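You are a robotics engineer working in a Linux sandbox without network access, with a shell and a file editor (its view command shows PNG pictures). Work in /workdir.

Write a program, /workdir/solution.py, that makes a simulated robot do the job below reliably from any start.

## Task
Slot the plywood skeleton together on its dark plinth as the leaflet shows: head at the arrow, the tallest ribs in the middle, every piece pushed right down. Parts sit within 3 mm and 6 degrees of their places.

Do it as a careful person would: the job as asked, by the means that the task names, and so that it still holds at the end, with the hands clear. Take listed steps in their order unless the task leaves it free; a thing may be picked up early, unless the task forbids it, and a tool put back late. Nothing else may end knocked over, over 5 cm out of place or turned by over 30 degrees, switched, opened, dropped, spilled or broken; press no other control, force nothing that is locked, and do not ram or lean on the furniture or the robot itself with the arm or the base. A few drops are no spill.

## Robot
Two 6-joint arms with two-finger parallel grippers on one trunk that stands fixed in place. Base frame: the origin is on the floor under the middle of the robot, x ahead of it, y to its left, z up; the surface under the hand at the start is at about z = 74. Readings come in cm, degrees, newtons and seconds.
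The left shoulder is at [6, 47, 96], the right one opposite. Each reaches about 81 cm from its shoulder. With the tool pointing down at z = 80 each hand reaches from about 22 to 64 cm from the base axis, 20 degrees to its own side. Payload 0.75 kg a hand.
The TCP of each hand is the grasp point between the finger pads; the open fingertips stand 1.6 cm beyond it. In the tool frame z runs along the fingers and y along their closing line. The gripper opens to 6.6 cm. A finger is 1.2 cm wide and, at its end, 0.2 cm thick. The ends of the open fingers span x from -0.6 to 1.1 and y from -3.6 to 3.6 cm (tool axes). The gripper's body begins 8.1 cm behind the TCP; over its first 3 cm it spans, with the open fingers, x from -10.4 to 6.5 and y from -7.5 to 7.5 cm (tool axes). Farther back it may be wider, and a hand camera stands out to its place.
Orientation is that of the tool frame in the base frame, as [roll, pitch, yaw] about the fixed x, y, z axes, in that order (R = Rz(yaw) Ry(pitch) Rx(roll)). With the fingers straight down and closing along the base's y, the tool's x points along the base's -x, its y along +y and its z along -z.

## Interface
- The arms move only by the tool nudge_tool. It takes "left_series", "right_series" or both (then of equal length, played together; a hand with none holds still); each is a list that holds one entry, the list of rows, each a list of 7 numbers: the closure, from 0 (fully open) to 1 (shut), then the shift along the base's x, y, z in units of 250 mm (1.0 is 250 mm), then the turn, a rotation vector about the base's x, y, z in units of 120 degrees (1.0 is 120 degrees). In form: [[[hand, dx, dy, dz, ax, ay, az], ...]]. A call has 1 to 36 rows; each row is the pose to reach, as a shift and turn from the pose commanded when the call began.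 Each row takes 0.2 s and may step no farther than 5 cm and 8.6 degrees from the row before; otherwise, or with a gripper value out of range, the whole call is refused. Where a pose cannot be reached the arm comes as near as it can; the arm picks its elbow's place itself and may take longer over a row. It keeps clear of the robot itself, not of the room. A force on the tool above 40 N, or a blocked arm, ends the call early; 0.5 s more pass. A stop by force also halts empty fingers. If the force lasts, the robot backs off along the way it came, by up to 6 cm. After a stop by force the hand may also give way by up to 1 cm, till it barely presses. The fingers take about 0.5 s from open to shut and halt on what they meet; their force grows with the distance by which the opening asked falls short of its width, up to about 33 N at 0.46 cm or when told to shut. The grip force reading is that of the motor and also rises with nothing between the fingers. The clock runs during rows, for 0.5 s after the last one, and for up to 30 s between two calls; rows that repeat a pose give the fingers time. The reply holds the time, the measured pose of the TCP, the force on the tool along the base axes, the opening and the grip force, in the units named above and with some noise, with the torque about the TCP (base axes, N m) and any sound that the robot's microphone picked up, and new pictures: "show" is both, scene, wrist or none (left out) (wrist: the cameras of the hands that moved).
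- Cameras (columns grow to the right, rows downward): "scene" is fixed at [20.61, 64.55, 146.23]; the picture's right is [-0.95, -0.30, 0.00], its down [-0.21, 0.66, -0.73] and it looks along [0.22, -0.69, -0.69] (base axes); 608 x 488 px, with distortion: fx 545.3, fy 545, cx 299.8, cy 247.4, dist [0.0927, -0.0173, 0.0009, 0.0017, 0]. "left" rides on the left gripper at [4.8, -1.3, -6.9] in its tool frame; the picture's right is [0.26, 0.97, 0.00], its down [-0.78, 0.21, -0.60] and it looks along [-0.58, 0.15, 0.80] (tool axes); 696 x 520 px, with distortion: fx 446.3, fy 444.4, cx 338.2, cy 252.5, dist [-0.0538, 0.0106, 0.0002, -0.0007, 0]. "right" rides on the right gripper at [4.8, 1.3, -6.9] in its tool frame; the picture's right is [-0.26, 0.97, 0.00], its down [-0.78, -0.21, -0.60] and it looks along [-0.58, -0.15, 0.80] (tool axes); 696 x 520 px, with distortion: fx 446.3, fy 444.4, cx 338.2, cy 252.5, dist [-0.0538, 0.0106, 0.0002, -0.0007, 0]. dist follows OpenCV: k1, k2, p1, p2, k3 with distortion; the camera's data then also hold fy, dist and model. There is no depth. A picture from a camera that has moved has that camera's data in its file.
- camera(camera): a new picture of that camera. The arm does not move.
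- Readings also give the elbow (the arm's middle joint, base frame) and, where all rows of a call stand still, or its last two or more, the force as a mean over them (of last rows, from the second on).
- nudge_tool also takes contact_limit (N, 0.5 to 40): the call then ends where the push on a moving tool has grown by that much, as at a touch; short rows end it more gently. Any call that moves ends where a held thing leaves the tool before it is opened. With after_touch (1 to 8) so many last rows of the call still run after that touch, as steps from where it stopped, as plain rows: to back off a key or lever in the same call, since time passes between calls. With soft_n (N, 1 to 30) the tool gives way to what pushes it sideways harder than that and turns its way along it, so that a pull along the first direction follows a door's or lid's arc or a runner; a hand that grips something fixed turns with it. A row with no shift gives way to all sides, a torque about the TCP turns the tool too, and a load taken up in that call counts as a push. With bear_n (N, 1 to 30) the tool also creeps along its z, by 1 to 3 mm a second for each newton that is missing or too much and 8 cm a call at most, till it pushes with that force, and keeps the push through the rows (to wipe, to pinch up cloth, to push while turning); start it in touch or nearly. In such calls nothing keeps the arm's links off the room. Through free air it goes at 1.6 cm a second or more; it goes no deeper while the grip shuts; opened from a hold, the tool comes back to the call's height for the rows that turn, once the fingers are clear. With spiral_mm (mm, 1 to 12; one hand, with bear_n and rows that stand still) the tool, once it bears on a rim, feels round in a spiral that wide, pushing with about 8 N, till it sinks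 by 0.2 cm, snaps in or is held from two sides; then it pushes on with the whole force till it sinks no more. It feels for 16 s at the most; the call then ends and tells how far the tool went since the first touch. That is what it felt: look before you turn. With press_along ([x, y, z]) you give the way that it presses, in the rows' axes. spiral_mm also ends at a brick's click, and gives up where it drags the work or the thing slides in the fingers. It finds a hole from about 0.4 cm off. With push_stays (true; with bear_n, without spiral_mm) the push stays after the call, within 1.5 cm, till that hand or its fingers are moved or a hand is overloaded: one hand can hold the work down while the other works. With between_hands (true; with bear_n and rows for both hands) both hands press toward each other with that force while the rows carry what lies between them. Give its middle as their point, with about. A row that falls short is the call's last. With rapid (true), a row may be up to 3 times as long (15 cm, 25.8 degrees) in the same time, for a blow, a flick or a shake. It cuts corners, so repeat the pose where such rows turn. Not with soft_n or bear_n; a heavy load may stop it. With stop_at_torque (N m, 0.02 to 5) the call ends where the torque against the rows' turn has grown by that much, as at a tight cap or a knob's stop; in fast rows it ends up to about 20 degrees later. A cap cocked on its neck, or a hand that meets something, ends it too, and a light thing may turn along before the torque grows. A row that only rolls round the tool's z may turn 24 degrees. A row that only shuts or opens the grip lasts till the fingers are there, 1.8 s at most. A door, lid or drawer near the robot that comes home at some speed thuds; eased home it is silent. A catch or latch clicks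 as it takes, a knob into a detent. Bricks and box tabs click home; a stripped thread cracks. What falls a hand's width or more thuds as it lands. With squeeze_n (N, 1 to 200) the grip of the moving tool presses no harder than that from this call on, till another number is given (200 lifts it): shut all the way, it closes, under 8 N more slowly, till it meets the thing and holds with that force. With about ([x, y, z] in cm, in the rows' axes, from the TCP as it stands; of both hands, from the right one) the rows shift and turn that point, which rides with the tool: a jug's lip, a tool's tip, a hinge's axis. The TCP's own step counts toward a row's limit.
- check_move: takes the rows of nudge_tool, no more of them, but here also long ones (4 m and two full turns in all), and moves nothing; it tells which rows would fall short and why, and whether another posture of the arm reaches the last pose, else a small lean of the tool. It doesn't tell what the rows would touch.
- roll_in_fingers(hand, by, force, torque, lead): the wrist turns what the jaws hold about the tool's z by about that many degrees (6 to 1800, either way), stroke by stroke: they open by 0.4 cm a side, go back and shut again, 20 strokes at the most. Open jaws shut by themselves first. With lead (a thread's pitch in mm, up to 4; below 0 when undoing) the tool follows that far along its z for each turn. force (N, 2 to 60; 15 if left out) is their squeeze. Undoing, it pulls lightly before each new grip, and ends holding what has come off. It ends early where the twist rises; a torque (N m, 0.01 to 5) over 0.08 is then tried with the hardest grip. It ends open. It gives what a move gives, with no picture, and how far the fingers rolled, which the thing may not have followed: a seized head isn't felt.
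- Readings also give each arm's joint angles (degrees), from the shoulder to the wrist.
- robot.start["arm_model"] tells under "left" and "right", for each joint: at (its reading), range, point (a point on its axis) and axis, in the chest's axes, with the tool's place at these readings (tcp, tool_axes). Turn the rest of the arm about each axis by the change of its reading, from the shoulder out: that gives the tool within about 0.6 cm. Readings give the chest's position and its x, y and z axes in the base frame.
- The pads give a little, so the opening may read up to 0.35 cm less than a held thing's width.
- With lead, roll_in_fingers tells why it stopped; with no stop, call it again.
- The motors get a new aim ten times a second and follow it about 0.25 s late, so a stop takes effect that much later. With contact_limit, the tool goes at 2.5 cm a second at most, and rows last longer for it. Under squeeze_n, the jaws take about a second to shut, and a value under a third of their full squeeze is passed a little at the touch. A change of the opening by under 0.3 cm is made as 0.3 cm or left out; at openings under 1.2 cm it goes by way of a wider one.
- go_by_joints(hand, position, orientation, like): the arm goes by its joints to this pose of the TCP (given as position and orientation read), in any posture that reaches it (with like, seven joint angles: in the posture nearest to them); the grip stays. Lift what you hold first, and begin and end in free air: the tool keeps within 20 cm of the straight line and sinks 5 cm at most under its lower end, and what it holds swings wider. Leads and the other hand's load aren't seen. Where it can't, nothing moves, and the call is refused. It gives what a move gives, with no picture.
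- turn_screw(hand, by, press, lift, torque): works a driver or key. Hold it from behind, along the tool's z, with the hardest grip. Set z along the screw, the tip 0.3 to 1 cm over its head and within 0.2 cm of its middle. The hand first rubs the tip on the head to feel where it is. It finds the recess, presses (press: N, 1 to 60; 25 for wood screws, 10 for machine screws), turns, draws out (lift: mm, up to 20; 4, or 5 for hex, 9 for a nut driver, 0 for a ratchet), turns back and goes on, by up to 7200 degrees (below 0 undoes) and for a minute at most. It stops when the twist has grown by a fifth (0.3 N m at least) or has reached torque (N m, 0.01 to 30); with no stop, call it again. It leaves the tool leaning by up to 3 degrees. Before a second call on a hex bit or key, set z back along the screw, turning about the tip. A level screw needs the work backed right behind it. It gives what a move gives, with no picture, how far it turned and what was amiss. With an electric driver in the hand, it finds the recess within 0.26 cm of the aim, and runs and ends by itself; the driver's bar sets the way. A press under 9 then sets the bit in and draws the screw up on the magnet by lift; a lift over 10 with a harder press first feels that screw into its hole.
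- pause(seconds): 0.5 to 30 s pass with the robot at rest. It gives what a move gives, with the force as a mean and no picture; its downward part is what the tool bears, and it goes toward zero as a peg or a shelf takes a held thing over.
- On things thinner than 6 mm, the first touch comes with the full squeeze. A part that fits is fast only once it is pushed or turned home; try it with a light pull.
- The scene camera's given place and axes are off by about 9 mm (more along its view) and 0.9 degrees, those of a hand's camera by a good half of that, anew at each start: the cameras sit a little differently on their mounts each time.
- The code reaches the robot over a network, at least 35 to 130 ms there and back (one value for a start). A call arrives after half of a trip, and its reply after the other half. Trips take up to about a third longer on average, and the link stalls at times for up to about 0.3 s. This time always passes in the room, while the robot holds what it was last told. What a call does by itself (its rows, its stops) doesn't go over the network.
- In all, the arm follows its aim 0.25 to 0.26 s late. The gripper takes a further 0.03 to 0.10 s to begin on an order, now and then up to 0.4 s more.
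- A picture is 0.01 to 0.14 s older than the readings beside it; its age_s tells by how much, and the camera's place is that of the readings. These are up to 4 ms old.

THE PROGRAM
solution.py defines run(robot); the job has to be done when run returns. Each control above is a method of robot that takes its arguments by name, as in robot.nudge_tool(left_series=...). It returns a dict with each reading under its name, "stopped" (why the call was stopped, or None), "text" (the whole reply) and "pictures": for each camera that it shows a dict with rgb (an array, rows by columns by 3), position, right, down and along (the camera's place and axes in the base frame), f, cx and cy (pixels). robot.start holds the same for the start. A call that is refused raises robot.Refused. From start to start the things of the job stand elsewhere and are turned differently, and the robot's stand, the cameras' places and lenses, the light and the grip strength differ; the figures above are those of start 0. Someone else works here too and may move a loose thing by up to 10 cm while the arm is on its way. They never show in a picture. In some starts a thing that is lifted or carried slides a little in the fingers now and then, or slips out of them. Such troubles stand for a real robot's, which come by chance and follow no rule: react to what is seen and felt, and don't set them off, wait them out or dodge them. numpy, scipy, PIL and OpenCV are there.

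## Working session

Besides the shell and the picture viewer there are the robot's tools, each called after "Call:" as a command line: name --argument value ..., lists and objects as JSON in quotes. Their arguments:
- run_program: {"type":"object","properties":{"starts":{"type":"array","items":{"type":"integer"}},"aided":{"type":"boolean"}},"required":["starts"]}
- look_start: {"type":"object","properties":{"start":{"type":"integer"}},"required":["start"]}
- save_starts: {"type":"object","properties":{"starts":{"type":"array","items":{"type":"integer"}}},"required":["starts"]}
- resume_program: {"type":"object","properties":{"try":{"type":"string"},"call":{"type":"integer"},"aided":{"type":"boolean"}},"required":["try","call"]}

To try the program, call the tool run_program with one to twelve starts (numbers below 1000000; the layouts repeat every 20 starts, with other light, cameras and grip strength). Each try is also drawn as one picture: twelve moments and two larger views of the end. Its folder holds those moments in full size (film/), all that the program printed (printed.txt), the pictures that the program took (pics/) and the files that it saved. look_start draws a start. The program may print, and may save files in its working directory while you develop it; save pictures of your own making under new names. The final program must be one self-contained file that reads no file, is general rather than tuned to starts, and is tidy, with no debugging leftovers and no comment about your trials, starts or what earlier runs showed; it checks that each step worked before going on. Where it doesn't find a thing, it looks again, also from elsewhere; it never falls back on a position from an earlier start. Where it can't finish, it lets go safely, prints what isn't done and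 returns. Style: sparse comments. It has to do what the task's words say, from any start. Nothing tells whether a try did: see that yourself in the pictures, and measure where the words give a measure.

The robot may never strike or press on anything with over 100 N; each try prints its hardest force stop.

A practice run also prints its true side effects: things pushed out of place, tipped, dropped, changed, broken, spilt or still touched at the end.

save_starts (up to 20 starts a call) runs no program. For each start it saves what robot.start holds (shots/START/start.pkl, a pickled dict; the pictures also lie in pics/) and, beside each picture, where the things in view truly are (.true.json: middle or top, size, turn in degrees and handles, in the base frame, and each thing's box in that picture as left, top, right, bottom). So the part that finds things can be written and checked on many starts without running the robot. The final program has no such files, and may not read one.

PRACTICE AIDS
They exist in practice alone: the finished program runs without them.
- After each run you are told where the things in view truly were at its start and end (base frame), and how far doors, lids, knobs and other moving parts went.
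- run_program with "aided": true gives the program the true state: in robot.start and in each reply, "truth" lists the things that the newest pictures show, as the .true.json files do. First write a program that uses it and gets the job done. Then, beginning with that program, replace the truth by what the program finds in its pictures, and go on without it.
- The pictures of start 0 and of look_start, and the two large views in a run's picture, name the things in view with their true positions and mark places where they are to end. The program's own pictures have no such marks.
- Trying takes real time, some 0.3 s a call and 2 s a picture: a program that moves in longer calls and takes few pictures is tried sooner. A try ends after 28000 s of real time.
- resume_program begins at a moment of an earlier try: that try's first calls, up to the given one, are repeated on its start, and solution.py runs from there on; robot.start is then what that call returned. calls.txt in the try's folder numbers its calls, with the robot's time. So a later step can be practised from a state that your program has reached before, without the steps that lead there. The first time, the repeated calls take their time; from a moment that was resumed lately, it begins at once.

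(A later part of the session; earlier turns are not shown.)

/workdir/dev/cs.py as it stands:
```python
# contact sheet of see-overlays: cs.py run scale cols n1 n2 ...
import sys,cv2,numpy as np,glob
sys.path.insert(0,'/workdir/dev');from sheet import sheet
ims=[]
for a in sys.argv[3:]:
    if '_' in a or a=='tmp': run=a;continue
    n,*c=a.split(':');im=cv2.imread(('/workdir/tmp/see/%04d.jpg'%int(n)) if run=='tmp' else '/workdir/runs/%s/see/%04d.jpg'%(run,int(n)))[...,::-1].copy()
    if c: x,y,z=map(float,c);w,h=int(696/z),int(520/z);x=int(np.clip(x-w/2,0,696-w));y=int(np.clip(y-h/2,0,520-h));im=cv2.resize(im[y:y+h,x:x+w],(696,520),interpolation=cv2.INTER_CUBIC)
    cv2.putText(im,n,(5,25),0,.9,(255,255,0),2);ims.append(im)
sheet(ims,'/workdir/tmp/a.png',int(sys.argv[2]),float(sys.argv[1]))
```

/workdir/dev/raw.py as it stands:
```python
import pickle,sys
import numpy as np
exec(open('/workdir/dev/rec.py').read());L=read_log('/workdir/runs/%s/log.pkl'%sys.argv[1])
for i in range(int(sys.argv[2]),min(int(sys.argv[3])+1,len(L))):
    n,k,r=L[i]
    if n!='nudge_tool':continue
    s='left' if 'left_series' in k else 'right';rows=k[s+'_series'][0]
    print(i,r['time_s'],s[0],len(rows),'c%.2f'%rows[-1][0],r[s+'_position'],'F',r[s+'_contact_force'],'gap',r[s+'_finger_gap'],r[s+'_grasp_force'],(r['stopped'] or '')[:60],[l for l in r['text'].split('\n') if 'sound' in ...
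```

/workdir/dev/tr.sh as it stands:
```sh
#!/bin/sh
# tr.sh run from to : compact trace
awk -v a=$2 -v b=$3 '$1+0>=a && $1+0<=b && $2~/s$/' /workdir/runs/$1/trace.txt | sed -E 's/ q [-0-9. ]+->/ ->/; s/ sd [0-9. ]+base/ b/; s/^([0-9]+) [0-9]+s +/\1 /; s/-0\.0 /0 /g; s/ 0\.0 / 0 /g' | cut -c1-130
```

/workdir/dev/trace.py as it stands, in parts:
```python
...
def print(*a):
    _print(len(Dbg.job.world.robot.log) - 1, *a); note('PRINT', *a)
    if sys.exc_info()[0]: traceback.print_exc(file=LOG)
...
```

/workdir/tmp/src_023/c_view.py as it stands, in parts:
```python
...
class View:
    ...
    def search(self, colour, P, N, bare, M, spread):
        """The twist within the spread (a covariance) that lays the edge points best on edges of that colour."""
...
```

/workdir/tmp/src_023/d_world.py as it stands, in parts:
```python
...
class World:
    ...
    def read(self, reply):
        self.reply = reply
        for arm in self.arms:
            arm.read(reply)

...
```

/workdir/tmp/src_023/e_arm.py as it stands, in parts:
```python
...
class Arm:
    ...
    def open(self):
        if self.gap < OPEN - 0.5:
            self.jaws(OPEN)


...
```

Call:
run_program --starts '[25,27,28,29,32,39,41]'

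```text
start 25: the program ran to its end; ended at 1118 s after 684 calls; force stops 0; side effects: none; picture: runs/024_start25/film.png
truly, at the start (base frame, cm): dark plinth middle [43.5, -4.3, 74.7], turned -87.0 degrees; pair of legs middle [44.1, 11.9, 78.0], turned -70.0 degrees; pair of legs middle [28.4, -6.4, 78.0], turned -95.0 degrees; backbone middle [55.5, -0.1, 77.0], turned -88.0 degrees; shortest rib middle [37.9, 28.8, 78.0], turned -70.0 degrees; short rib middle [27.1, -20.8, 78.9], turned -95.0 degrees; tall rib middle [41.6, 18.7, 79.8], turned -70.0 degrees; tallest rib middle [35.5, 35.6, 80.7], turned -70.0 degrees; tallest rib middle [27.8, -13.6, 80.7], turned -95.0 degrees; tall rib middle [26.8, -24.4, 79.8], turned -95.0 degrees; short rib middle [40.4, 22.1, 78.9], turned -70.0 degrees; shortest rib middle [42.8, 15.3, 78.0], turned -70.0 degrees; tail bone middle [36.7, 32.2, 76.5], turned -70.0 degrees; tail bone middle [27.4, -17.2, 76.5], turned -95.0 degrees; neck crosspiece middle [28.1, -10.0, 75.9], turned -95.0 degrees; skull half middle [39.1, 25.4, 76.3], turned 20.0 degrees
truly, at the end (base frame, cm): dark plinth middle [43.5, -4.3, 74.7], turned -87.0 degrees; pair of legs middle [43.1, 4.7, 78.0], turned -87.0 degrees; pair of legs middle [43.9, -13.3, 78.0], turned -87.0 degrees; backbone middle [43.6, -5.5, 80.8], turned -88.0 degrees; shortest rib middle [43.8, -11.3, 81.5], turned -86.0 degrees; short rib middle [43.8, -9.3, 82.4], turned 91.0 degrees; tall rib middle [43.4, -1.3, 83.3], turned -88.0 degrees; tallest rib middle [43.5, -3.3, 84.2], turned -88.0 degrees; tallest rib middle [43.6, -5.3, 84.2], turned -87.0 degrees; tall rib middle [43.7, -7.3, 83.3], turned 91.0 degrees; short rib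 middle [43.3, 0.7, 82.4], turned -88.0 degrees; shortest rib middle [43.2, 2.7, 81.5], turned -87.0 degrees; tail bone middle [44.0, -15.9, 81.2], turned -88.0 degrees; tail bone middle [44.1, -18.3, 80.2], turned -88.0 degrees; neck crosspiece middle [43.0, 9.1, 82.6], turned -87.0 degrees; skull half middle [41.5, 10.2, 83.3], turned -87.0 degrees
490 Trouble: the left arm cannot reach there.
684 The skeleton is complete.
real 1113 cpu 142 p1 p1 b1 A1 A1 B1 B2 C1 C1 D1 D1 D1 t1 t1 t1 n1 s1 s1 s2

start 27: the program ran to its end; ended at 1331 s after 798 calls; force stops 0; side effects: none; picture: runs/024_start27/film.png
truly, at the start (base frame, cm): dark plinth middle [42.2, 5.4, 74.7], turned -97.0 degrees; pair of legs middle [28.3, 11.6, 78.0], turned -90.0 degrees; pair of legs middle [27.4, -3.0, 78.0], turned -93.0 degrees; backbone middle [55.4, 12.6, 77.0], turned -104.0 degrees; shortest rib middle [28.5, 29.6, 78.0], turned -90.0 degrees; short rib middle [26.7, -17.4, 78.9], turned -93.0 degrees; tall rib middle [28.4, 18.8, 79.8], turned -90.0 degrees; tallest rib middle [28.5, 36.8, 80.7], turned -90.0 degrees; tallest rib middle [27.0, -10.2, 80.7], turned -93.0 degrees; tall rib middle [26.5, -21.0, 79.8], turned -93.0 degrees; short rib middle [28.4, 22.4, 78.9], turned -90.0 degrees; shortest rib middle [28.4, 15.2, 78.0], turned -90.0 degrees; tail bone middle [28.5, 33.2, 76.5], turned -90.0 degrees; tail bone middle [26.9, -13.8, 76.5], turned -93.0 degrees; neck crosspiece middle [27.2, -6.6, 75.9], turned -93.0 degrees; skull half middle [28.4, 26.0, 76.3], turned 0.0 degrees
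truly, at the end (base frame, cm): dark plinth middle [42.2, 5.4, 74.7], turned -97.0 degrees; pair of legs middle [41.1, -3.5, 78.0], turned -97.0 degrees; pair of legs middle [43.4, 14.4, 78.0], turned -97.0 degrees; backbone middle [42.1, 4.3, 80.8], turned -98.0 degrees; shortest rib middle [41.3, -1.5, 81.5], turned -97.0 degrees; short rib middle [41.6, 0.5, 82.4], turned 83.0 degrees; tall rib middle [41.9, 2.5, 83.3], turned -98.0 degrees; tallest rib middle [42.4, 6.4, 84.2], turned -98.0 degrees; tallest rib middle [42.1, 4.5, 84.2], turned -98.0 degrees; tall rib middle [42.6, 8.4, 83.3], turned -97.0 degrees; short rib middle [42.9, 10.4, 82.4], turned -97.0 degrees; shortest rib middle [43.2, 12.4, 81.5], turned -98.0 degrees; tail bone middle [40.7, -6.0, 81.2], turned -98.0 degrees; tail bone middle [40.4, -8.4, 80.2], turned -97.0 degrees; neck crosspiece middle [44.0, 18.7, 82.6], turned -97.0 degrees; skull half middle [45.5, 19.8, 83.3], turned -98.0 degrees
22 Trouble: a rack was not found.
42 Trouble: a rack was not found.
410 Trouble: the shortest rib or its place does not show where it should.
798 The skeleton is complete.
real 1306 cpu 169 p1 p2 b1 A1 A1 B1 B1 B1 C1 C1 D1 D1 D1 D1 t1 t1 t1 n1 s1 s2 s3

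start 28: the program ran to its end; ended at 1769 s after 902 calls; force stops 0; side effects: none; picture: runs/024_start28/film.png
truly, at the start (base frame, cm): dark plinth middle [43.3, 5.8, 74.7], turned -97.0 degrees; pair of legs middle [26.5, 12.1, 78.0], turned -93.0 degrees; pair of legs middle [27.0, 3.8, 78.0], turned -85.0 degrees; backbone middle [56.4, 4.8, 77.0], turned -87.0 degrees; shortest rib middle [27.5, 30.0, 78.0], turned -93.0 degrees; short rib middle [28.1, -10.6, 78.9], turned -85.0 degrees; tall rib middle [26.9, 19.2, 79.8], turned -93.0 degrees; tallest rib middle [27.8, 37.2, 80.7], turned -93.0 degrees; tallest rib middle [27.5, -3.4, 80.7], turned -85.0 degrees; tall rib middle [28.4, -14.1, 79.8], turned -85.0 degrees; short rib middle [27.1, 22.8, 78.9], turned -93.0 degrees; shortest rib middle [26.7, 15.7, 78.0], turned -93.0 degrees; tail bone middle [27.7, 33.6, 76.5], turned -93.0 degrees; tail bone middle [27.8, -7.0, 76.5], turned -85.0 degrees; neck crosspiece middle [27.2, 0.2, 75.9], turned -85.0 degrees; skull half middle [27.2, 26.4, 76.3], turned -3.0 degrees
truly, at the end (base frame, cm): dark plinth middle [43.4, 6.3, 74.7], turned -96.0 degrees; pair of legs middle [44.4, 15.2, 78.0], turned -96.0 degrees; pair of legs middle [42.4, -2.7, 78.0], turned -97.0 degrees; backbone middle [43.3, 5.1, 80.8], turned -97.0 degrees; shortest rib middle [44.2, 13.2, 81.5], turned -95.0 degrees; short rib middle [42.8, 1.3, 82.4], turned 83.0 degrees; tall rib middle [43.8, 9.3, 83.3], turned -97.0 degrees; tallest rib middle [43.3, 5.3, 84.2], turned -97.0 degrees; tallest rib middle [43.5, 7.3, 84.2], turned -97.0 degrees; tall rib middle [43.1, 3.3, 83.3], turned 84.0 degrees; short rib middle [44.0, 11.3, 82.4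], turned -93.0 degrees; shortest rib middle [42.6, -0.7, 81.5], turned 83.0 degrees; tail bone middle [54.3, 23.5, 76.0], turned -92.0 degrees; tail bone middle [41.8, -7.6, 80.2], turned -96.0 degrees; neck crosspiece middle [27.2, 0.2, 75.9], turned -85.0 degrees; skull half middle [27.2, 28.3, 76.3], turned -2.0 degrees
344 Trouble: the shortest rib or its place does not show where it should.
522 Trouble: the right arm was stopped: out of reach.
606 Trouble: the right arm was stopped: out of reach.
627 Trouble while putting back: the right camera finds no place to look from.
669 Trouble: the tail bone was not found.
709 Trouble: the tail bone was not found.
747 Trouble: the tail bone was not found.
785 Trouble: the tail bone was not found.
825 Trouble: the tail bone was not found.
863 Trouble: the tail bone was not found.
901 Trouble: the tail bone was not found.
902 Not done: the tail bone is not in its place; the neck crosspiece is not in its place; the skull half is not in its place; the skull half is not in its place.
real 1555 cpu 234 p1 p1 b1 A1 A1 B2 B1 C1 C1 D1 D1 D1 D1 D1 t1 t0 t1 t1 t1

start 29: the program ran to its end; ended at 1834 s after 1014 calls; force stops 0; side effects: none; picture: runs/024_start29/film.png
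truly, at the start (base frame, cm): dark plinth middle [47.5, -13.7, 74.7], turned -99.0 degrees; pair of legs middle [33.4, -2.1, 78.0], turned -91.0 degrees; pair of legs middle [32.0, -9.8, 78.0], turned -91.0 degrees; backbone middle [58.8, -12.2, 77.0], turned -90.0 degrees; shortest rib middle [33.9, 15.9, 78.0], turned -91.0 degrees; short rib middle [31.7, -24.2, 78.9], turned -91.0 degrees; tall rib middle [33.6, 5.1, 79.8], turned -91.0 degrees; tallest rib middle [34.0, 23.1, 80.7], turned -91.0 degrees; tallest rib middle [31.8, -17.0, 80.7], turned -91.0 degrees; tall rib middle [31.6, -27.8, 79.8], turned -91.0 degrees; short rib middle [33.7, 8.7, 78.9], turned -91.0 degrees; shortest rib middle [33.5, 1.5, 78.0], turned -91.0 degrees; tail bone middle [34.0, 19.5, 76.5], turned -91.0 degrees; tail bone middle [31.7, -20.6, 76.5], turned -91.0 degrees; neck crosspiece middle [31.9, -13.4, 75.9], turned -91.0 degrees; skull half middle [33.7, 12.3, 76.3], turned -1.0 degrees
truly, at the end (base frame, cm): dark plinth middle [47.6, -13.7, 74.7], turned -99.0 degrees; pair of legs middle [49.0, -4.8, 78.0], turned -99.0 degrees; pair of legs middle [46.2, -22.6, 78.0], turned -99.0 degrees; backbone middle [47.4, -14.9, 80.8], turned -99.0 degrees; shortest rib middle [48.7, -6.8, 81.5], turned -99.0 degrees; short rib middle [46.8, -18.6, 82.4], turned -98.0 degrees; tall rib middle [48.1, -10.7, 83.3], turned -99.0 degrees; tallest rib middle [47.7, -12.7, 84.2], turned -99.0 degrees; tallest rib middle [47.4, -14.7, 84.2], turned -99.0 degrees; tall rib middle [47.1, -16.7, 83.3], turned -100.0 degrees; short rib middle [48.3, -8.8, 82.4], turned -99.0 degrees; shortest rib middle [46.5, -20.6, 81.5], turned -98.0 degrees; tail bone middle [45.8, -25.2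, 81.2], turned -99.0 degrees; tail bone middle [45.4, -27.6, 80.2], turned -99.0 degrees; neck crosspiece middle [49.6, -0.5, 82.6], turned -99.0 degrees; skull half middle [48.4, 0.9, 83.3], turned -99.0 degrees
566 Trouble: the skull half cannot be held over its place with this grip.
739 Trouble: the skull half was not found.
779 Trouble: the skull half was not found.
817 Trouble: the skull half was not found.
857 Trouble: the skull half was not found.
895 Trouble: the skull half was not found.
935 Trouble: the skull half was not found.
975 Trouble: the skull half was not found.
1013 Trouble: the skull half was not found.
1014 Not done: the skull half is not in its place.
real 1591 cpu 191 p1 p1 b1 A1 A1 A1 B1 B1 C1 C1 D1 D2 t1 t1 t2 n1 s3 s1 s1 s1

start 32: the program ran to its end; ended at 1060 s after 622 calls; force stops 0; side effects: none; picture: runs/024_start32/film.png
truly, at the start (base frame, cm): dark plinth middle [42.1, 0.5, 74.7], turned -83.0 degrees; pair of legs middle [28.2, 0.8, 78.0], turned -91.0 degrees; pair of legs middle [27.1, -8.2, 78.0], turned -89.0 degrees; backbone middle [55.0, 3.6, 77.0], turned -85.0 degrees; shortest rib middle [28.7, 18.8, 78.0], turned -91.0 degrees; short rib middle [27.3, -22.6, 78.9], turned -89.0 degrees; tall rib middle [28.4, 8.0, 79.8], turned -91.0 degrees; tallest rib middle [28.9, 26.0, 80.7], turned -91.0 degrees; tallest rib middle [27.2, -15.4, 80.7], turned -89.0 degrees; tall rib middle [27.3, -26.2, 79.8], turned -89.0 degrees; short rib middle [28.5, 11.6, 78.9], turned -91.0 degrees; shortest rib middle [28.3, 4.4, 78.0], turned -91.0 degrees; tail bone middle [28.8, 22.4, 76.5], turned -91.0 degrees; tail bone middle [27.2, -19.0, 76.5], turned -89.0 degrees; neck crosspiece middle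 [27.2, -11.8, 75.9], turned -89.0 degrees; skull half middle [28.5, 15.2, 76.3], turned -1.0 degrees
truly, at the end (base frame, cm): dark plinth middle [42.1, 0.5, 74.7], turned -83.0 degrees; pair of legs middle [41.1, 9.5, 78.0], turned -83.0 degrees; pair of legs middle [43.2, -8.4, 78.0], turned -83.0 degrees; backbone middle [42.3, -0.7, 80.8], turned -83.0 degrees; shortest rib middle [41.3, 7.4, 81.5], turned -82.0 degrees; short rib middle [42.8, -4.5, 82.4], turned 96.0 degrees; tall rib middle [42.5, -2.5, 83.3], turned 97.0 degrees; tallest rib middle [42.0, 1.5, 84.2], turned -83.0 degrees; tallest rib middle [42.3, -0.5, 84.2], turned -83.0 degrees; tall rib middle [41.8, 3.5, 83.3], turned 97.0 degrees; short rib middle [41.6, 5.5, 82.4], turned 97.0 degrees; shortest rib middle [43.0, -6.4, 81.5], turned -84.0 degrees; tail bone middle [43.5, -11.0, 81.2], turned -84.0 degrees; tail bone middle [43.8, -13.4, 80.2], turned -83.0 degrees; neck crosspiece middle [40.6, 13.8, 82.6], turned -84.0 degrees; skull half middle [39.1, 14.9, 83.3], turned -84.0 degrees
622 The skeleton is complete.
real 1023 cpu 131 p1 p1 b1 A1 A1 B1 B1 C1 C1 D2 D2 t1 t1 t1 n1 n1 s1 s1 s1

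start 39: the program ran to its end; ended at 1617 s after 737 calls; force stops 0; side effects: none; picture: runs/024_start39/film.png
truly, at the start (base frame, cm): dark plinth middle [42.2, -6.1, 74.7], turned -82.0 degrees; pair of legs middle [28.8, -5.3, 78.0], turned -86.0 degrees; pair of legs middle [27.0, -19.9, 78.0], turned -87.0 degrees; backbone middle [56.1, -8.4, 77.0], turned -102.0 degrees; shortest rib middle [27.5, 12.6, 78.0], turned -86.0 degrees; short rib middle [27.8, -34.3, 78.9], turned -87.0 degrees; tall rib middle [28.3, 1.9, 79.8], turned -86.0 degrees; tallest rib middle [27.0, 19.8, 80.7], turned -86.0 degrees; tallest rib middle [27.4, -27.1, 80.7], turned -87.0 degrees; tall rib middle [28.1, -37.9, 79.8], turned -87.0 degrees; short rib middle [28.0, 5.5, 78.9], turned -86.0 degrees; shortest rib middle [28.5, -1.7, 78.0], turned -86.0 degrees; tail bone middle [27.2, 16.2, 76.5], turned -86.0 degrees; tail bone middle [27.6, -30.7, 76.5], turned -87.0 degrees; neck crosspiece middle [27.2, -23.5, 75.9], turned -87.0 degrees; skull half middle [27.7, 9.0, 76.3], turned 4.0 degrees
truly, at the end (base frame, cm): dark plinth middle [42.2, -6.1, 74.7], turned -82.0 degrees; pair of legs middle [44.1, -17.6, 75.5], turned 98.0 degrees; pair of legs middle [40.6, 6.1, 75.4], turned 98.0 degrees; backbone middle [36.6, -25.0, 76.8], turned -95.0 degrees; shortest rib middle [27.5, 12.6, 78.0], turned -86.0 degrees; short rib middle [26.9, -34.9, 78.9], turned -87.0 degrees; tall rib middle [39.7, -21.1, 76.1], turned 84.0 degrees; tallest rib middle [40.4, -23.0, 75.9], turned 87.0 degrees; tallest rib middle [40.3, -25.1, 75.9], turned -95.0 degrees; tall rib middle [52.7, -26.8, 74.3], turned 118.0 degrees; short rib middle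 [28.0, 5.5, 78.9], turned -86.0 degrees; shortest rib middle [28.5, -1.7, 78.0], turned -86.0 degrees; tail bone middle [27.2, 16.2, 76.5], turned -86.0 degrees; tail bone middle [27.6, -30.7, 76.5], turned -86.0 degrees; neck crosspiece middle [26.2, -23.5, 75.9], turned -86.0 degrees; skull half middle [27.7, 9.0, 76.3], turned 4.0 degrees
378 Trouble: the tall rib or its place does not show where it should.
389 Trouble while putting back: the tall rib or its place does not show where it should.
431 Trouble: the pair of legs was not found.
469 Trouble: the pair of legs was not found.
507 Trouble: the pair of legs was not found.
546 Trouble: the pair of legs was not found.
584 Trouble: the pair of legs was not found.
622 Trouble: the pair of legs was not found.
660 Trouble: the pair of legs was not found.
698 Trouble: the pair of legs was not found.
736 Trouble: the pair of legs was not found.
737 Not done: the pair of legs is not in its place; the pair of legs is not in its place; the backbone is not in its place; the tallest rib is not in its place; the tallest rib is not in its place; the tall rib is not in its place; the tall rib is not in its place; the short rib is not in its place; the short rib is not in its place; the shortest rib is not in its place; the shortest rib is not in its place; the tail bone is not in its place; the tail bone is not in its place; the neck crosspiece is not in its place; the skull half is not in its place; the skull half is not in its place.
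real 1523 cpu 367 p1 p7 b1 A1 A1 B2 B4 B0

start 41: the program ran to its end; ended at 1623 s after 710 calls; force stops 0; side effects: none; picture: runs/024_start41/film.png
truly, at the start (base frame, cm): dark plinth middle [42.8, -9.0, 74.7], turned -87.0 degrees; pair of legs middle [27.5, -5.7, 78.0], turned -92.0 degrees; pair of legs middle [28.4, -13.0, 78.0], turned -90.0 degrees; backbone middle [53.8, -4.4, 77.0], turned -95.0 degrees; shortest rib middle [28.0, 12.3, 78.0], turned -92.0 degrees; short rib middle [28.4, -27.4, 78.9], turned -90.0 degrees; tall rib middle [27.7, 1.5, 79.8], turned -92.0 degrees; tallest rib middle [28.2, 19.5, 80.7], turned -92.0 degrees; tallest rib middle [28.4, -20.2, 80.7], turned -90.0 degrees; tall rib middle [28.3, -31.0, 79.8], turned -90.0 degrees; short rib middle [27.8, 5.1, 78.9], turned -92.0 degrees; shortest rib middle [27.6, -2.1, 78.0], turned -92.0 degrees; tail bone middle [28.1, 15.9, 76.5], turned -92.0 degrees; tail bone middle [28.4, -23.8, 76.5], turned -90.0 degrees; neck crosspiece middle [28.4, -16.6, 75.9], turned -90.0 degrees; skull half middle [27.9, 8.7, 76.3], turned -2.0 degrees
truly, at the end (base frame, cm): dark plinth middle [42.6, -10.5, 74.7], turned -86.0 degrees; pair of legs middle [41.9, -1.3, 78.1], turned -86.0 degrees; pair of legs middle [43.2, -19.5, 78.0], turned -86.0 degrees; backbone middle [41.9, -11.1, 82.3], turned -90.0 degrees; shortest rib middle [28.0, 12.3, 78.0], turned -92.0 degrees; short rib middle [41.9, -14.7, 84.3], turned -90.0 degrees; tall rib middle [41.9, -12.6, 84.9], turned -90.0 degrees; tallest rib middle [41.9, -8.5, 85.3], turned -90.0 degrees; tallest rib middle [41.9, -10.5, 85.6], turned -90.0 degrees; tall rib middle [41.9, -6.6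, 84.1], turned -90.0 degrees; short rib middle [41.9, -4.8, 83.0], turned -90.0 degrees; shortest rib middle [28.5, -31.0, 78.0], turned -90.0 degrees; tail bone middle [28.1, 15.9, 76.5], turned -92.0 degrees; tail bone middle [28.4, -23.8, 76.5], turned -90.0 degrees; neck crosspiece middle [28.4, -16.6, 75.9], turned -90.0 degrees; skull half middle [27.9, 8.7, 76.3], turned -2.0 degrees
349 Trouble: the shortest rib or its place does not show where it should.
405 Trouble: the pair of legs was not found.
443 Trouble: the pair of legs was not found.
481 Trouble: the pair of legs was not found.
519 Trouble: the pair of legs was not found.
557 Trouble: the pair of legs was not found.
595 Trouble: the pair of legs was not found.
633 Trouble: the pair of legs was not found.
671 Trouble: the pair of legs was not found.
709 Trouble: the pair of legs was not found.
710 Not done: the pair of legs is not in its place; the backbone is not in its place; the tallest rib is not in its place; the tallest rib is not in its place; the tall rib is not in its place; the tall rib is not in its place; the short rib is not in its place; the short rib is not in its place; the shortest rib is not in its place; the shortest rib is not in its place; the tail bone is not in its place; the tail bone is not in its place; the neck crosspiece is not in its place; the skull half is not in its place; the skull half is not in its place.
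real 1494 cpu 353 p1 p1 b1 A1 A1 A1 B1 B1 C2 C1 D1 D1
```

```bash
cd /workdir; dev/tr.sh 024_start41 300 365 | cut -c1-110; echo; dev/tr.sh 024_start39 290 390 | cut -c1-110
```

```text
300 see l 99-9--9--8 err -1.1 -1.0 62.6 |-0.4 -0.1 -0.1 b 43.53 -8.80 -87.0
301 mv4 lag 0.8 1.0 0.3 -> 0.8 0.9 32.8 |-0.3 -0.1 0.0
302 see r -9-99999-7 err 0.6 1.0 32.8 |-0.1 0 0.1 b 43.54 -8.81 -87.0
303 see l 9889--8--9 err 0.8 1.0 32.3 |-0.2 0.1 0.1 b 43.53 -8.79 -87.0
304 mv1 lag 0.2 -1.8 -2.2 -> 0.1 -1.9 29.8 |-0.3 0 -0.1
305 mv1 lag -1.0 -1.1 -0.8 -> -1.0 -1.0 31.2 |-0.3 0.1 0.2
306 mv1 lag 0.9 0.6 0.7 -> 0.9 0.6 32.8 |0.2 -0.2 0.2
307 mv1 lag 0.9 0.5 0.8 -> 0.9 0.4 32.8 |0.2 -0.2 -0.2
308 mv1 lag -0.5 -1.0 0.2 -> -0.5 -0.9 32.2 |-0.3 0.2 0.2
309 mv5 lag 1.4 -0.2 1.7 -> 1.4 -0.3 19.3 |-0.1 -0.3 -0.1
310 see l 9889--8--9 err 1.4 -0.2 19.3 |-0.1 -0.3 -0.2 b 43.49 -8.77 -87.0
311 mv2 lag -0.2 0.7 -1.0 -> -0.1 0.8 15.5 |0.2 0 0.2
312 mv5 lag 0 0.9 2.2 -> 0.1 0.8 3.3 |0.3 -0.3 -0.0
313 see l 99-9-----9 err -0.2 1.5 4.0 |0.1 -0.5 -0.4 b 43.54 -8.76 -87.0
314 mv3 lag 0 1.3 3.3 -> 0.1 1.2 0.4 |0.5 -0.3 -0.0
317 see l 9899--8--8 err 0.1 0.8 0.5 |-0.2 -0.1 -0.1 b 43.47 -8.79 -87.0
317 PICK shortest rib R w0.6(-1.8,3.6)t15 c1.6
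321 see r 8--89
326 gap 0.53 -0.5 0 -0.8 |0.0 -0.2 0.0
326 PUT plinth 7.0 0.0
327 mv17 lag -0.5 -0.9 0 -> -0.5 -0.9 42.8 |-0.2 -0.1 0.1
327 vantage yaw -19 dip 28 dist 33
329 see r 979-89-99-9 err -1.3 -0.9 41.6 |-0.2 -1.3 0.1 b 43.48 -8.78 -86.9
330 see l 98988799899 err -1.4 -0.9 41.7 |-0.1 -1.3 0.3 b 43.50 -8.74 -87.0
331 mv1 lag -0.3 -0.3 0.6 -> -0.3 -0.3 33.1 |-0.1 0.1 -0.1
332 see r 978-89-99-8 err 0 -0.4 32.8 |-0.1 0 -0.1 b 43.49 -8.75 -87.1
333 see l 99987799896 err 0.1 -0.3 33.0 |-0.1 0 -0.1 b 43.49 -8.74 -87.1
334 mv6 lag 0.4 0.5 0.4 -> 0.4 0.4 17.9 |0.1 0 -0.2
335 see l 98988899897 err 0.3 0.3 18.0 |1.1 5.4 -0.9 b 43.47 -8.84 -87.1
336 mv7 lag -1.1 3.1 3.8 -> -1.1 3.0 4.8 |0.2 0.1 -0.2
337 see l 98XX8899998 err -0.5 0.4 6.1 |0.1 0.1 -0.5 b 43.53 -8.80 -87.1
339 mv6 lag -0.5 1.2 -3.4 -> -1.4 1.7 29.5 |0.1 0.4 -0.3
339 vantage yaw -99 dip 28 dist 27
342 see r -X9-XX-XX-7 err 2.4 5.0 32.9 |-0.4 -1.5 0.5 b 43.46 -9.01 -87.2
343 see l 9-7-XXXXXX6 err 0.6 5.0 34.1 |-3.5 -5.7 0.5 b 43.56 -8.99 -87.1
343 vantage yaw -39 dip 28 dist 33
345 see r -X9-XX-XX-8 err 0.4 5.3 36.6 |-1.1 -6.6 -0.1 b 43.58 -9.02 -87.1
346 see l -X99XXXXXX7 err 0.8 5.8 36.6 |-1.3 -6.5 -0.6 b 43.57 -9.04 -86.8
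346 vantage yaw -99 dip 28 dist 27
348 see r -X9-XX-XX-8 err 1.3 6.1 38.5 |-0.9 -6.8 -0.4 b 43.57 -9.04 -86.8
349 see l 9-6-XXXXXX5 err 1.5 6.1 38.4 |-0.9 -6.5 -0.2 b 43.60 -9.05 -87.0
349 PRINT Trouble: the shortest rib or its place does not show where it should.
349 STOW
350 PUT rack 0 -7.2
351 mv14 lag 1.1 -0.1 -2.3 -> -0.1 3.1 41.4 |9.8 -0.2 0.2
351 vantage yaw -94 dip 28 dist 27
353 see r 79-99 err -0.7 2.7 40.7 |10.0 0 0.7 b 29.04 -23.62 -0.1
354 see l 99978 err -0.5 2.7 39.8 |10.1 0.6 0.7 b 29.17 -23.65 -0.2
355 mv3 lag -0.7 -0.7 -0.4 -> -1.1 2.2 13.1 |9.8 0.2 0.4
356 see r 89-99 err -0.8 2.0 13.1 |9.8 0.1 0.4 b 29.16 -23.64 -0.2
357 see l 999-9 err -0.8 2.1 12.8 |9.8 0.3 0.3 b 29.16 -23.63 -0.2
358 mv1 lag 0.2 0.2 -0.1 -> 0.2 2.9 12.9 |9.9 -0.1 -0.0
359 mv5 lag 1.6 2.4 2.5 -> 1.8 -1.3 7.3 |10.5 -0.6 0.1
360 see l 99979 err 1.9 -0.3 7.8 |11.6 -0.2 -0.5 b 29.16 -23.66 -0.2
361 mv6 lag 1.6 0.6 0.9 -> 1.0 0.1 0.4 |0.3 -0.3 -0.1
362 see l 999-8 err 1.2 1.0 0.5 |0.5 -0.3 0.5 b 29.15 -23.66 -0.1
363 mv2 lag 1.7 1.5 3.1 -> 1.9 1.7 0.2 |0.5 -0.3 -0.0

290 mv5 lag 0.4 -0.4 -0.9 -> 0.3 0.9 16.6 |-0.2 -0.1 -0.3
291 see r 9988998 err 0.2 0.4 16.8 |0.7 0 -1.1 b 41.47 -5.86 -82.5
292 mv6 lag 0.4 -1.5 0.1 -> 0.1 -0.5 1.1 |0.0 -0.3 -0.2
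293 see r 9999997 err 0 -0.2 2.0 |1.2 -1.2 -2.2 b 41.47 -5.92 -82.5
294 mv4 lag 0.3 -2.7 3.8 -> -0.1 -2.8 0.8 |-0.4 -0.3 -0.2
297 see r 9988998 err 0.1 0.5 0.7 |2.0 -1.0 -2.1 b 41.44 -5.94 -82.5
297 PICK tall rib R w0.6(1.5,3.6)t-10 c2.4
299 see r 799-98
304 gap 0.50 -0.7 0 0.5 |0.0 -0.2 0.0
304 PUT plinth 3.0 0.0
306 mv16 lag 1.5 -3.5 2.5 -> -5.4 -8.2 75.5 |-0.2 -0.2 -0.6
306 vantage yaw -17 dip 28 dist 22
309 see r 988888X8 err -5.8 -6.8 75.7 |0.1 0.2 -0.7 b 41.42 -5.93 -82.5
310 see l 98899999 err -5.9 -6.8 75.5 |0.2 0.1 -0.8 b 41.42 -5.91 -82.5
311 mv5 lag 1.5 2.4 2.2 -> 1.8 2.0 34.7 |0.2 -0.4 0.8
312 see r 97-88898 err 1.7 1.8 34.7 |0.1 -0.5 0.8 b 41.42 -5.90 -82.5
313 see l 98888998 err 1.7 1.9 34.7 |0.2 -0.6 0.7 b 41.42 -5.89 -82.5
314 mv1 lag -0.4 0.3 -2.3 -> -0.4 0.3 29.8 |0.2 0.2 -0.0
315 mv1 lag -0.8 -1.5 -0.6 -> -1.0 -1.3 31.5 |-0.1 0.4 -0.2
316 mv1 lag 0.9 0.4 -0.4 -> 0.9 0.3 31.5 |0.3 -0.1 -0.0
317 mv1 lag -0.3 -1.0 1.1 -> -0.5 -0.9 33.2 |-0.1 0.2 -0.1
318 mv1 lag -0.7 1.9 -2.3 -> -0.4 2.0 29.7 |0 0.1 -0.1
319 mv5 lag 0.2 0.8 2.2 -> 0.3 0.8 19.8 |0.3 0.1 -0.1
320 see l 98888997 err -0.2 0.8 19.3 |0 -0.2 -0.1 b 41.43 -5.93 -82.4
321 mv7 lag 0.6 2.6 7.4 -> 1.0 2.3 8.4 |0.6 -0.1 -0.2
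322 see l 98898998 err 0.4 1.8 10.0 |0.7 2.8 0 b 41.42 -5.91 -82.4
324 mv5 lag -0.4 -0.3 -2.1 -> 0.4 1.7 31.0 |0.7 3.3 0.3
324 vantage yaw -17 dip 28 dist 22
326 see r 9X-8XXX8 err 1.0 2.2 31.7 |0.7 3.5 0.7 b 41.43 -5.95 -82.7
327 see l 9X89XXX8 err 1.2 2.0 32.0 |0.9 3.5 0.6 b 41.43 -5.92 -82.5
328 mv2 lag -0.3 -0.2 -1.0 -> -0.3 -0.2 31.6 |-0.2 0.2 0.0
329 see r 9X-XXXX8 err -0.4 -0.3 31.5 |-0.3 0.3 0 b 41.43 -5.91 -82.5
330 see l 9X98XXX7 err -0.3 -0.2 31.2 |-0.3 0.2 0.1 b 41.43 -5.92 -82.5
331 mv5 lag -1.0 1.8 2.9 -> -0.7 0.6 20.4 |0.4 0.1 0.1
332 see l 9X9XXXX7 err -0.8 -2.2 15.5 |0.2 -0.3 0 b 41.41 -5.92 -82.6
333 mv1 lag 0.2 -0.1 0.6 -> 0.2 -1.7 17.2 |-0.2 0.3 0.0
334 mv1 lag 0 1.5 1.9 -> 0.2 0.5 17.5 |0 0.2 0.0
335 mv6 lag 0 2.4 3.8 -> 0.3 1.2 4.8 |0.3 0.1 0.1
336 see l 987X8998 err -0.1 2.0 10.2 |0.3 0 0.2 b 41.44 -5.91 -82.6
338 mv5 lag 1.0 1.6 0.2 -> 2.0 3.6 33.1 |0.8 -0.4 0.1
339 mv1 lag -1.0 -0.7 -0.5 -> -1.0 -0.6 32.0 |-0.1 0.2 -0.1
340 see r -X-XXXX7 err -0.6 -0.7 31.7 |0.2 1.1 0 b 41.44 -5.91 -82.6
341 see l 9XXXXXX7 err -1.0 -0.8 31.8 |-0.1 1.2 0.1 b 41.45 -5.89 -82.6
342 mv1 lag 0.6 0.5 -0.2 -> 0.7 0.4 31.9 |0.2 0.2 0.1
343 mv1 lag -0.1 1.0 -0.9 -> 0.1 1.0 31.1 |0.1 0.2 0.0
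344 mv1 lag -0.5 0.7 -0.7 -> -0.4 0.8 31.3 |0 0.1 0.1
345 mv1 lag -0.7 0.5 -0.7 -> -0.6 0.6 31.3 |0 0.1 0.0
346 mv1 lag -0.3 0.4 -0.1 -> -0.2 0.5 31.9 |0 0 0.0
347 mv5 lag 1.5 0.9 3.4 -> 1.6 -1.4 20.9 |0.4 0 0.0
348 see l 9X99XXX7 err -0.1 0.3 21.3 |0.4 -1.2 -0.1 b 41.46 -5.90 -82.5
349 mv2 lag 0.2 1.2 4.7 -> 0.4 -0.5 21.2 |0.3 -0.2 -0.0
350 mv2 lag 0 1.2 3.7 -> 0.1 -0.2 19.2 |0.4 -0.1 -0.1
351 mv7 lag 0.9 2.2 14.2 -> 1.1 0.6 15.0 |0.9 -0.5 0.3
352 see l 9X8XXXX7 err 0.8 0 14.7 |0.5 2.3 0.8 b 41.45 -5.91 -82.5
354 mv4 lag 0 -0.2 1.0 -> 0.6 -0.1 34.0 |0.3 2.4 0.5
355 mv1 lag 0.8 0.4 1.7 -> 0.9 0.2 34.1 |-0.1 -0.3 0.3
356 see r -X-XXXX7 err 0.9 0.1 34.1 |0.0 -0.9 0.1 b 41.46 -5.90 -82.6
357 see l 9XXXXXX6 err 0.9 -0.3 33.2 |0.3 -1.0 0.1 b 41.42 -5.90 -82.5
358 mv1 lag 1.2 -0.6 3.8 -> 1.2 -0.6 35.8 |0.4 -0.1 -0.3
359 mv1 lag 1.7 0.7 1.4 -> 1.8 0.4 33.4 |0.0 -0.1 0.1
360 mv1 lag 0 -0.1 -1.3 -> 0 -0.1 30.8 |-0.1 0.1 -0.0
361 mv5 lag -0.8 2.9 3.9 -> -0.4 1.7 21.4 |0.8 0 -0.2
362 see l 9X8XXXX7 err -0.2 4.7 26.6 |0.6 -0.3 -0.8 b 41.46 -5.91 -82.5
363 mv5 lag -0.8 6.4 9.3 -> 0.1 4.5 25.7 |1.2 -0.5 -0.2
364 mv5 lag -1.0 7.6 9.4 -> 0 4.1 24.6 |1.5 -0.8 -0.1
365 mv5 lag -0.9 6.1 9.5 -> -0.1 2.7 24.3 |1.3 -0.6 -0.1
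366 mv9 lag -0.3 8.5 21.3 -> 0.8 5.0 22.0 |2.0 -1.1 -0.0
367 see l 9X89XXX7 err -0.6 0.8 14.8 |2.4 1.2 0.6 b 41.47 -5.88 -82.6
369 mv4 lag -1.6 -1.2 -2.1 -> -3.2 -0.6 31.0 |2.1 1.7 0.2
369 vantage yaw -57 dip 28 dist 27
371 see r 8X-XXXX8 err -1.6 2.2 34.3 |1.8 -0.1 0.3 b 41.39 -6.05 -82.3
372 see l 9XXXXXX6 err -1.6 2.0 34.0 |1.9 -0.4 0.2 b 41.44 -6.05 -82.5
372 vantage yaw -17 dip 28 dist 22
374 see r 7X-XXXX7 err -1.1 2.6 36.4 |2.0 -0.7 0.3 b 41.44 -6.04 -82.5
375 see l -XXXXXX7 err -1.3 2.4 36.3 |2.2 -0.8 0.3 b 41.43 -6.01 -82.5
375 vantage yaw -17 dip 28 dist 22
377 see r 8X-XXXX7 err -1.2 2.6 37.4 |2.2 -0.9 0.4 b 41.46 -5.99 -82.6
378 see l 8XXXXXX7 err -1.2 2.0 36.9 |2.4 -1.0 0.4 b 41.46 -5.92 -82.5
378 PRINT Trouble: the tall rib or its place does not show where it should.
378 STOW
379 PUT rack 0 3.6
380 mv21 lag 8.7 3.2 7.3 -> 10.3 6.2 30.9 |11.2 -2.1 -0.5
380 vantage yaw -94 dip 42 dist 33
382 see r 5X5X-X err 7.2 3.6 26.4 |10.8 -1.3 -0.3 b 26.97 -30.51 3.2
383 see l 9--X-X err 7.3 3.6 26.4 |10.8 -1.3 -0.4 b 26.92 -30.49 3.4
383 vantage yaw -54 dip 42 dist 33
385 see r 5X5X-X err 5.7 2.9 25.5 |10.5 -1.1 -0.4 b 26.92 -30.52 3.5
386 see l 9X6X5X err 5.7 2.9 25.6 |10.5 -1.1 -0.4 b 26.89 -30.49 3.4
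386 vantage yaw -94 dip 42 dist 33
388 see r 5XXX-X err 4.5 2.4 24.7 |10.4 -0.8 -0.3 b 26.88 -30.50 3.3
389 see l 9--X-X err 4.5 2.4 24.7 |10.4 -0.8 -0.3 b 26.87 -30.50 3.4
389 PRINT Trouble while putting back: the tall rib or its place does not show where it should.
390 mv17 lag -9.9 -2.1 -11.5 -> 230.7 47.7 14.9 |9.4 1.0 -0.0
```

```bash
cd /workdir; python dev/cs.py 0.7 3 024_start41 335 337 343 024_start39 320 322 327; python dev/raw.py 024_start41 333 340;  python dev/raw.py 024_start39 319 325
```

```text
334 599.3 r 7 c1.00 [41.82, -16.28, 84.91] F [2.0, 1.4, 5.7] gap 0.53 33.1  []
336 602.1 r 9 c1.00 [41.59, -15.92, 83.49] F [-4.3, 0.1, 11.9] gap 0.53 33.1  []
338 603.5 r 2 c1.00 [41.55, -15.91, 83.43] F [-5.4, -5.0, -1.6] gap 0.53 33.0  []
339 605.8 r 8 c1.00 [41.53, -15.84, 85.84] F [-0.3, 1.7, -9.9] gap 0.53 33.6  []
340 610.6 l 20 c0.00 [28.15, 9.04, 95.54] F [-6.7, 10.0, -3.5] gap 6.54 0.2  []
319 519.0 r 6 c1.00 [44.43, -8.29, 84.92] F [0.3, 0.9, 4.8] gap 0.5 20.2  []
321 521.9 r 8 c1.00 [44.52, -8.16, 83.81] F [13.5, 12.7, 14.6] gap 0.51 20.3  []
323 523.4 r 2 c1.00 [44.57, -8.13, 84.06] F [0.1, -0.4, -0.9] gap 0.51 20.0  []
324 525.2 r 6 c1.00 [44.54, -8.15, 85.88] F [-2.6, -1.6, -8.5] gap 0.5 20.5  []
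325 526.7 l 3 c0.00 [30.4, -4.98, 89.38] F [7.0, -21.3, -2.9] gap 6.6 0.1  []
```

View /workdir/tmp/a.png

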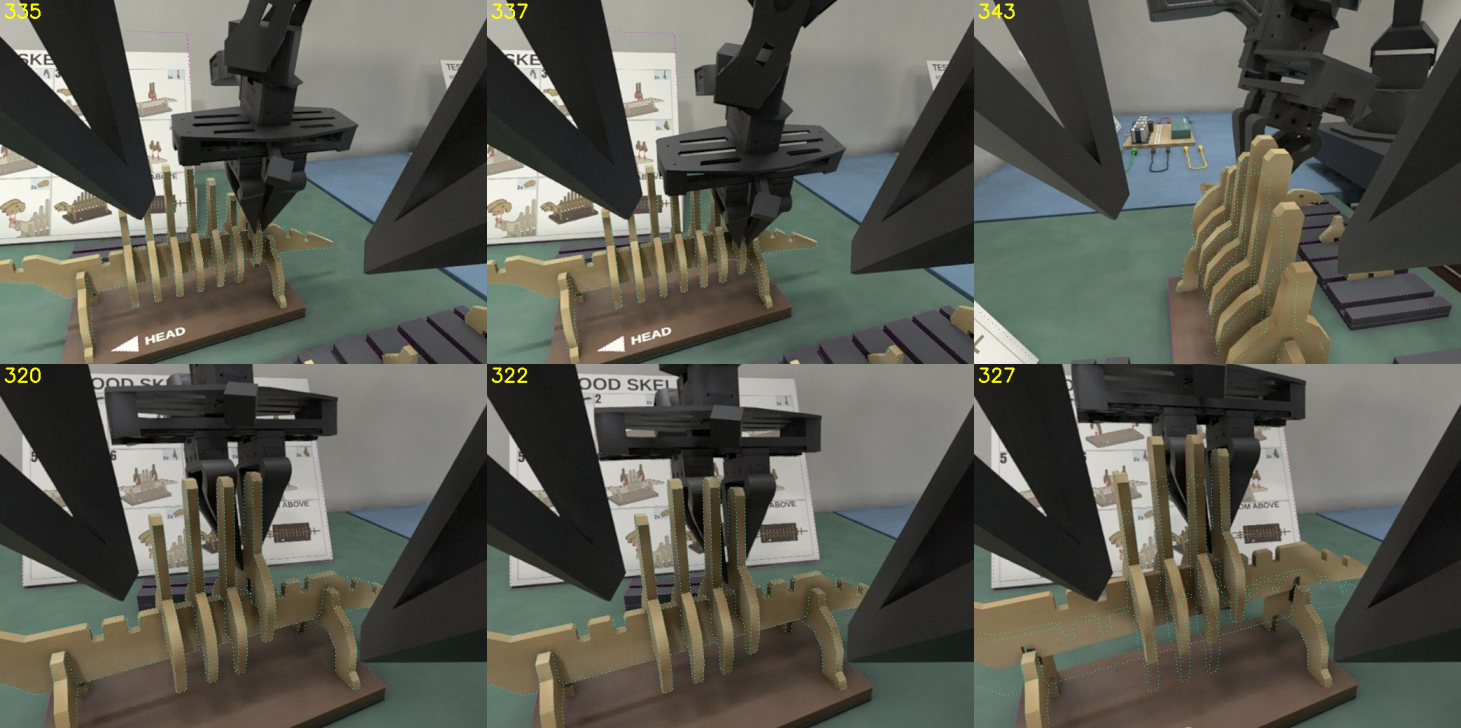

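```bash
cd /workdir; dev/tr.sh 024_start27 392 411 | cut -c1-110; echo; dev/tr.sh 024_start28 326 345 | cut -c1-110; for s in 25 28 29 32 39 41; do echo $s; python - <<E
import re
L=open('runs/024_start$s/trace.txt').read().split('\n');name=''
for i,l in enumerate(L):
    if ' PICK ' in l:name=l.split('PICK ')[1]
    m=re.search(r'see . (\S+) err (\S+) (\S+) (\S+) \|(\S+) (\S+) (\S+)',l)
    if m and 'rib' in name and 5<float(m[4])<14 and 'mv' in L[i-1] and float(L[i-1].split('->')[1].split('|')[1].split()[0])<5 and re.search(r'lag \S+ \S+ ([3-9]|\d\d)',L[i-1]): print('  ',l.split()[0],name,'| before',L[i-2].split('->')[-1].split('err')[-1].split('sd')[0],'| rd',L[i-1].split('->')[1].split('|')[0],'| seen',*m.groups())
E
done
```

```text
392 see l 999-989--89 err -0.1 -0.2 34.7 |0 0.1 0.4 b 42.25 6.03 -96.3
393 see r 98997999888 err 0.3 -0.6 34.7 |0.2 0.3 0.5 b 42.24 6.05 -96.3
394 mv1 lag -0.6 0.2 -0.7 -> -0.7 0.1 31.3 |0.3 0 -0.2
395 mv5 lag -0.4 0 0.3 -> -0.4 -0.1 17.9 |0 0 -0.3
396 see r 97897897878 err -0.7 0.1 18.2 |-0.8 4.3 0.8 b 42.21 6.06 -96.4
397 mv7 lag -0.5 -3.2 6.2 -> 0 -3.1 7.2 |-0.5 -0.4 0.3
398 see r 97XX8898887 err -1.4 -0.4 8.7 |-1.8 -1.4 0.5 b 42.27 6.05 -96.4
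400 mv6 lag -1.5 -1.6 -1.9 -> -3.0 -1.9 31.0 |-2.0 -0.9 -0.2
400 vantage yaw 98 dip 28 dist 27
403 see l 9XX-XXX--X8 err -1.0 -3.7 35.9 |-0.3 -6.0 -1.0 b 42.28 6.10 -96.3
404 see r 9XX-XXXXXX5 err -0.6 -3.6 35.7 |-0.3 -5.9 -1.0 b 42.29 6.12 -96.3
404 vantage yaw 98 dip 28 dist 27
406 see l 9XX-XXX--X8 err 0 -4.0 36.8 |-0.4 -6.0 -1.2 b 42.29 6.13 -96.1
407 see r 9XX-XXXXXXX err 0.3 -4.0 36.9 |-0.5 -6.0 -1.1 b 42.24 6.12 -96.2
407 vantage yaw 58 dip 28 dist 33
409 see l 9XX-XXX--X8 err 0.7 -4.3 38.3 |-0.6 -6.2 -1.2 b 42.23 6.10 -96.2
410 see r 9XXXXXXXXX5 err -0.1 -4.1 38.2 |-0.6 -6.1 -1.1 b 42.29 6.08 -96.3
410 PRINT Trouble: the shortest rib or its place does not show where it should.
410 STOW
411 PUT rack 0 -12.6

326 mv1 lag 0.5 -0.4 1.4 -> 0.6 -0.3 33.4 |0.1 -0.2 0.1
327 mv1 lag -0.5 -1.7 -0.2 -> -0.3 -1.7 31.8 |-0.3 -0.1 0.1
328 mv1 lag -1.4 0.6 -0.8 -> -1.5 0.4 31.1 |0.2 0.2 -0.0
329 mv5 lag 0.4 0.2 1.7 -> 0.4 0.2 19.2 |0.3 -0.1 -0.2
330 see r 98999889889 err 1.3 0.2 19.0 |-0.5 3.3 0.3 b 43.90 5.72 -96.8
331 mv4 lag 0.6 -0.6 1.6 -> 0.6 -0.4 18.1 |-0.1 -0.1 0.3
332 mv6 lag 0.1 -2.7 12.1 -> 0.4 -2.5 13.4 |-0.7 -0.9 0.3
333 see r 98799889898 err -1.0 -0.8 14.8 |-0.9 -1.1 1.1 b 44.07 5.73 -96.9
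335 mv5 lag -2.2 -2.0 -1.7 -> -3.9 -2.4 31.2 |-0.4 -0.6 0.9
335 vantage yaw 97 dip 42 dist 33
337 see l 9X-9XX-X-X8 err -1.4 -5.1 34.3 |0.8 -5.1 0.5 b 44.12 5.88 -96.8
338 see r 9X-9XXXXXX7 err -2.6 -5.3 35.3 |0.7 -5.7 0.4 b 44.07 5.82 -96.9
338 vantage yaw 37 dip 28 dist 33
340 see l 9X-9XX-X-X9 err -1.4 -5.2 37.9 |0.4 -5.8 0.1 b 44.02 5.82 -96.8
341 see r 9X99XXXXXX6 err -1.5 -5.3 38.1 |0.3 -5.9 0.2 b 44.07 5.83 -97.0
341 vantage yaw 97 dip 42 dist 33
343 see l 9X-9XX-X-X9 err -0.7 -5.3 39.7 |0.1 -6.1 0.2 b 44.08 5.82 -96.9
344 see r 9X-8XXXXXX8 err -0.9 -5.3 39.9 |0.0 -6.1 0.1 b 44.08 5.81 -96.8
344 PRINT Trouble: the shortest rib or its place does not show where it should.
344 STOW
345 PUT rack 0 3.6
25
   231 tall rib R w0.6(1.5,3.6)t25 c2.1 | before  0.6 0.2 18.4 |-0.8 0.1 0.4  | rd  0.4 1.8 7.9  | seen 99899899 0.0 0.4 8.1 0.7 -0.5 -0.0
   354 shortest rib L w0.6(-1.5,3.6)t15 c0.6 | before  0.2 -2.5 14.0 |-9.8 -0.1 0.1  | rd  -3.2 0.8 7.7  | seen 999-9 -2.8 0.5 8.2 -10.4 0.2 -0.2
28
   355 shortest rib L w0.6(-1.8,3.6)t15 c1.7 | before  0.0 -3.2 13.1 |-10.2 0.2 -0.0  | rd  0.4 0.3 8.2  | seen 99999 0.4 0.6 8.5 -10.5 -0.1 0.1
29
   161 tallest rib L w0.6(-1.5,3.6)t5 c0.3 | before  0.2 -3.3 13.4 |-10.0 -0.1 0.1 | rd  2.8 1.9 7.7  | seen 99799-89 3.6 0.9 7.3 -10.9 -0.6 -0.1
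32
   310 shortest rib L w0.6(-1.8,3.6)t15 c1.7 | before  0.4 -0.6 19.6 |-0.8 1.6 0.4  | rd  -0.4 -4.0 9.5  | seen 97969998989 -0.4 -2.4 10.1 -0.6 -0.5 1.1
   357 shortest rib R w0.6(-1.5,3.6)t15 c2.7 | before  -0.5 0.0 16.0 |0.2 -0.0 -0.5 | rd  0.8 2.4 9.3  | seen 98XX89999979 -0.2 -2.0 10.0 -0.6 -2.9 -0.4
39
   280 tall rib L w0.6(1.5,3.6)t30 c2.4 | before  0.8 0.3 17.5 |-0.4 -0.0 0.4  | rd  -1.2 -2.2 8.2  | seen 99X7998 -0.5 -2.1 9.0 -0.5 -3.2 0.5
   322 tall rib R w0.6(1.5,3.6)t-10 c2.4 | before  -0.2 0.8 19.3 |-0.0 -0.2 -0.1  | rd  1.0 2.3 8.4  | seen 98898998 0.4 1.8 10.0 0.7 2.8 -0.0
   336 tall rib R w0.6(1.5,3.6)t-10 c2.4 | before  0.2 0.5 17.5 |-0.0 0.2 0.0 | rd  0.3 1.2 4.8  | seen 987X8998 -0.1 2.0 10.2 0.3 0.0 0.2
41
   337 shortest rib R w0.6(-1.8,3.6)t15 c1.6 | before  0.3 0.3 18.0 |1.1 5.4 -0.9  | rd  -1.1 3.0 4.8  | seen 98XX8899998 -0.5 0.4 6.1 0.1 0.1 -0.5
```

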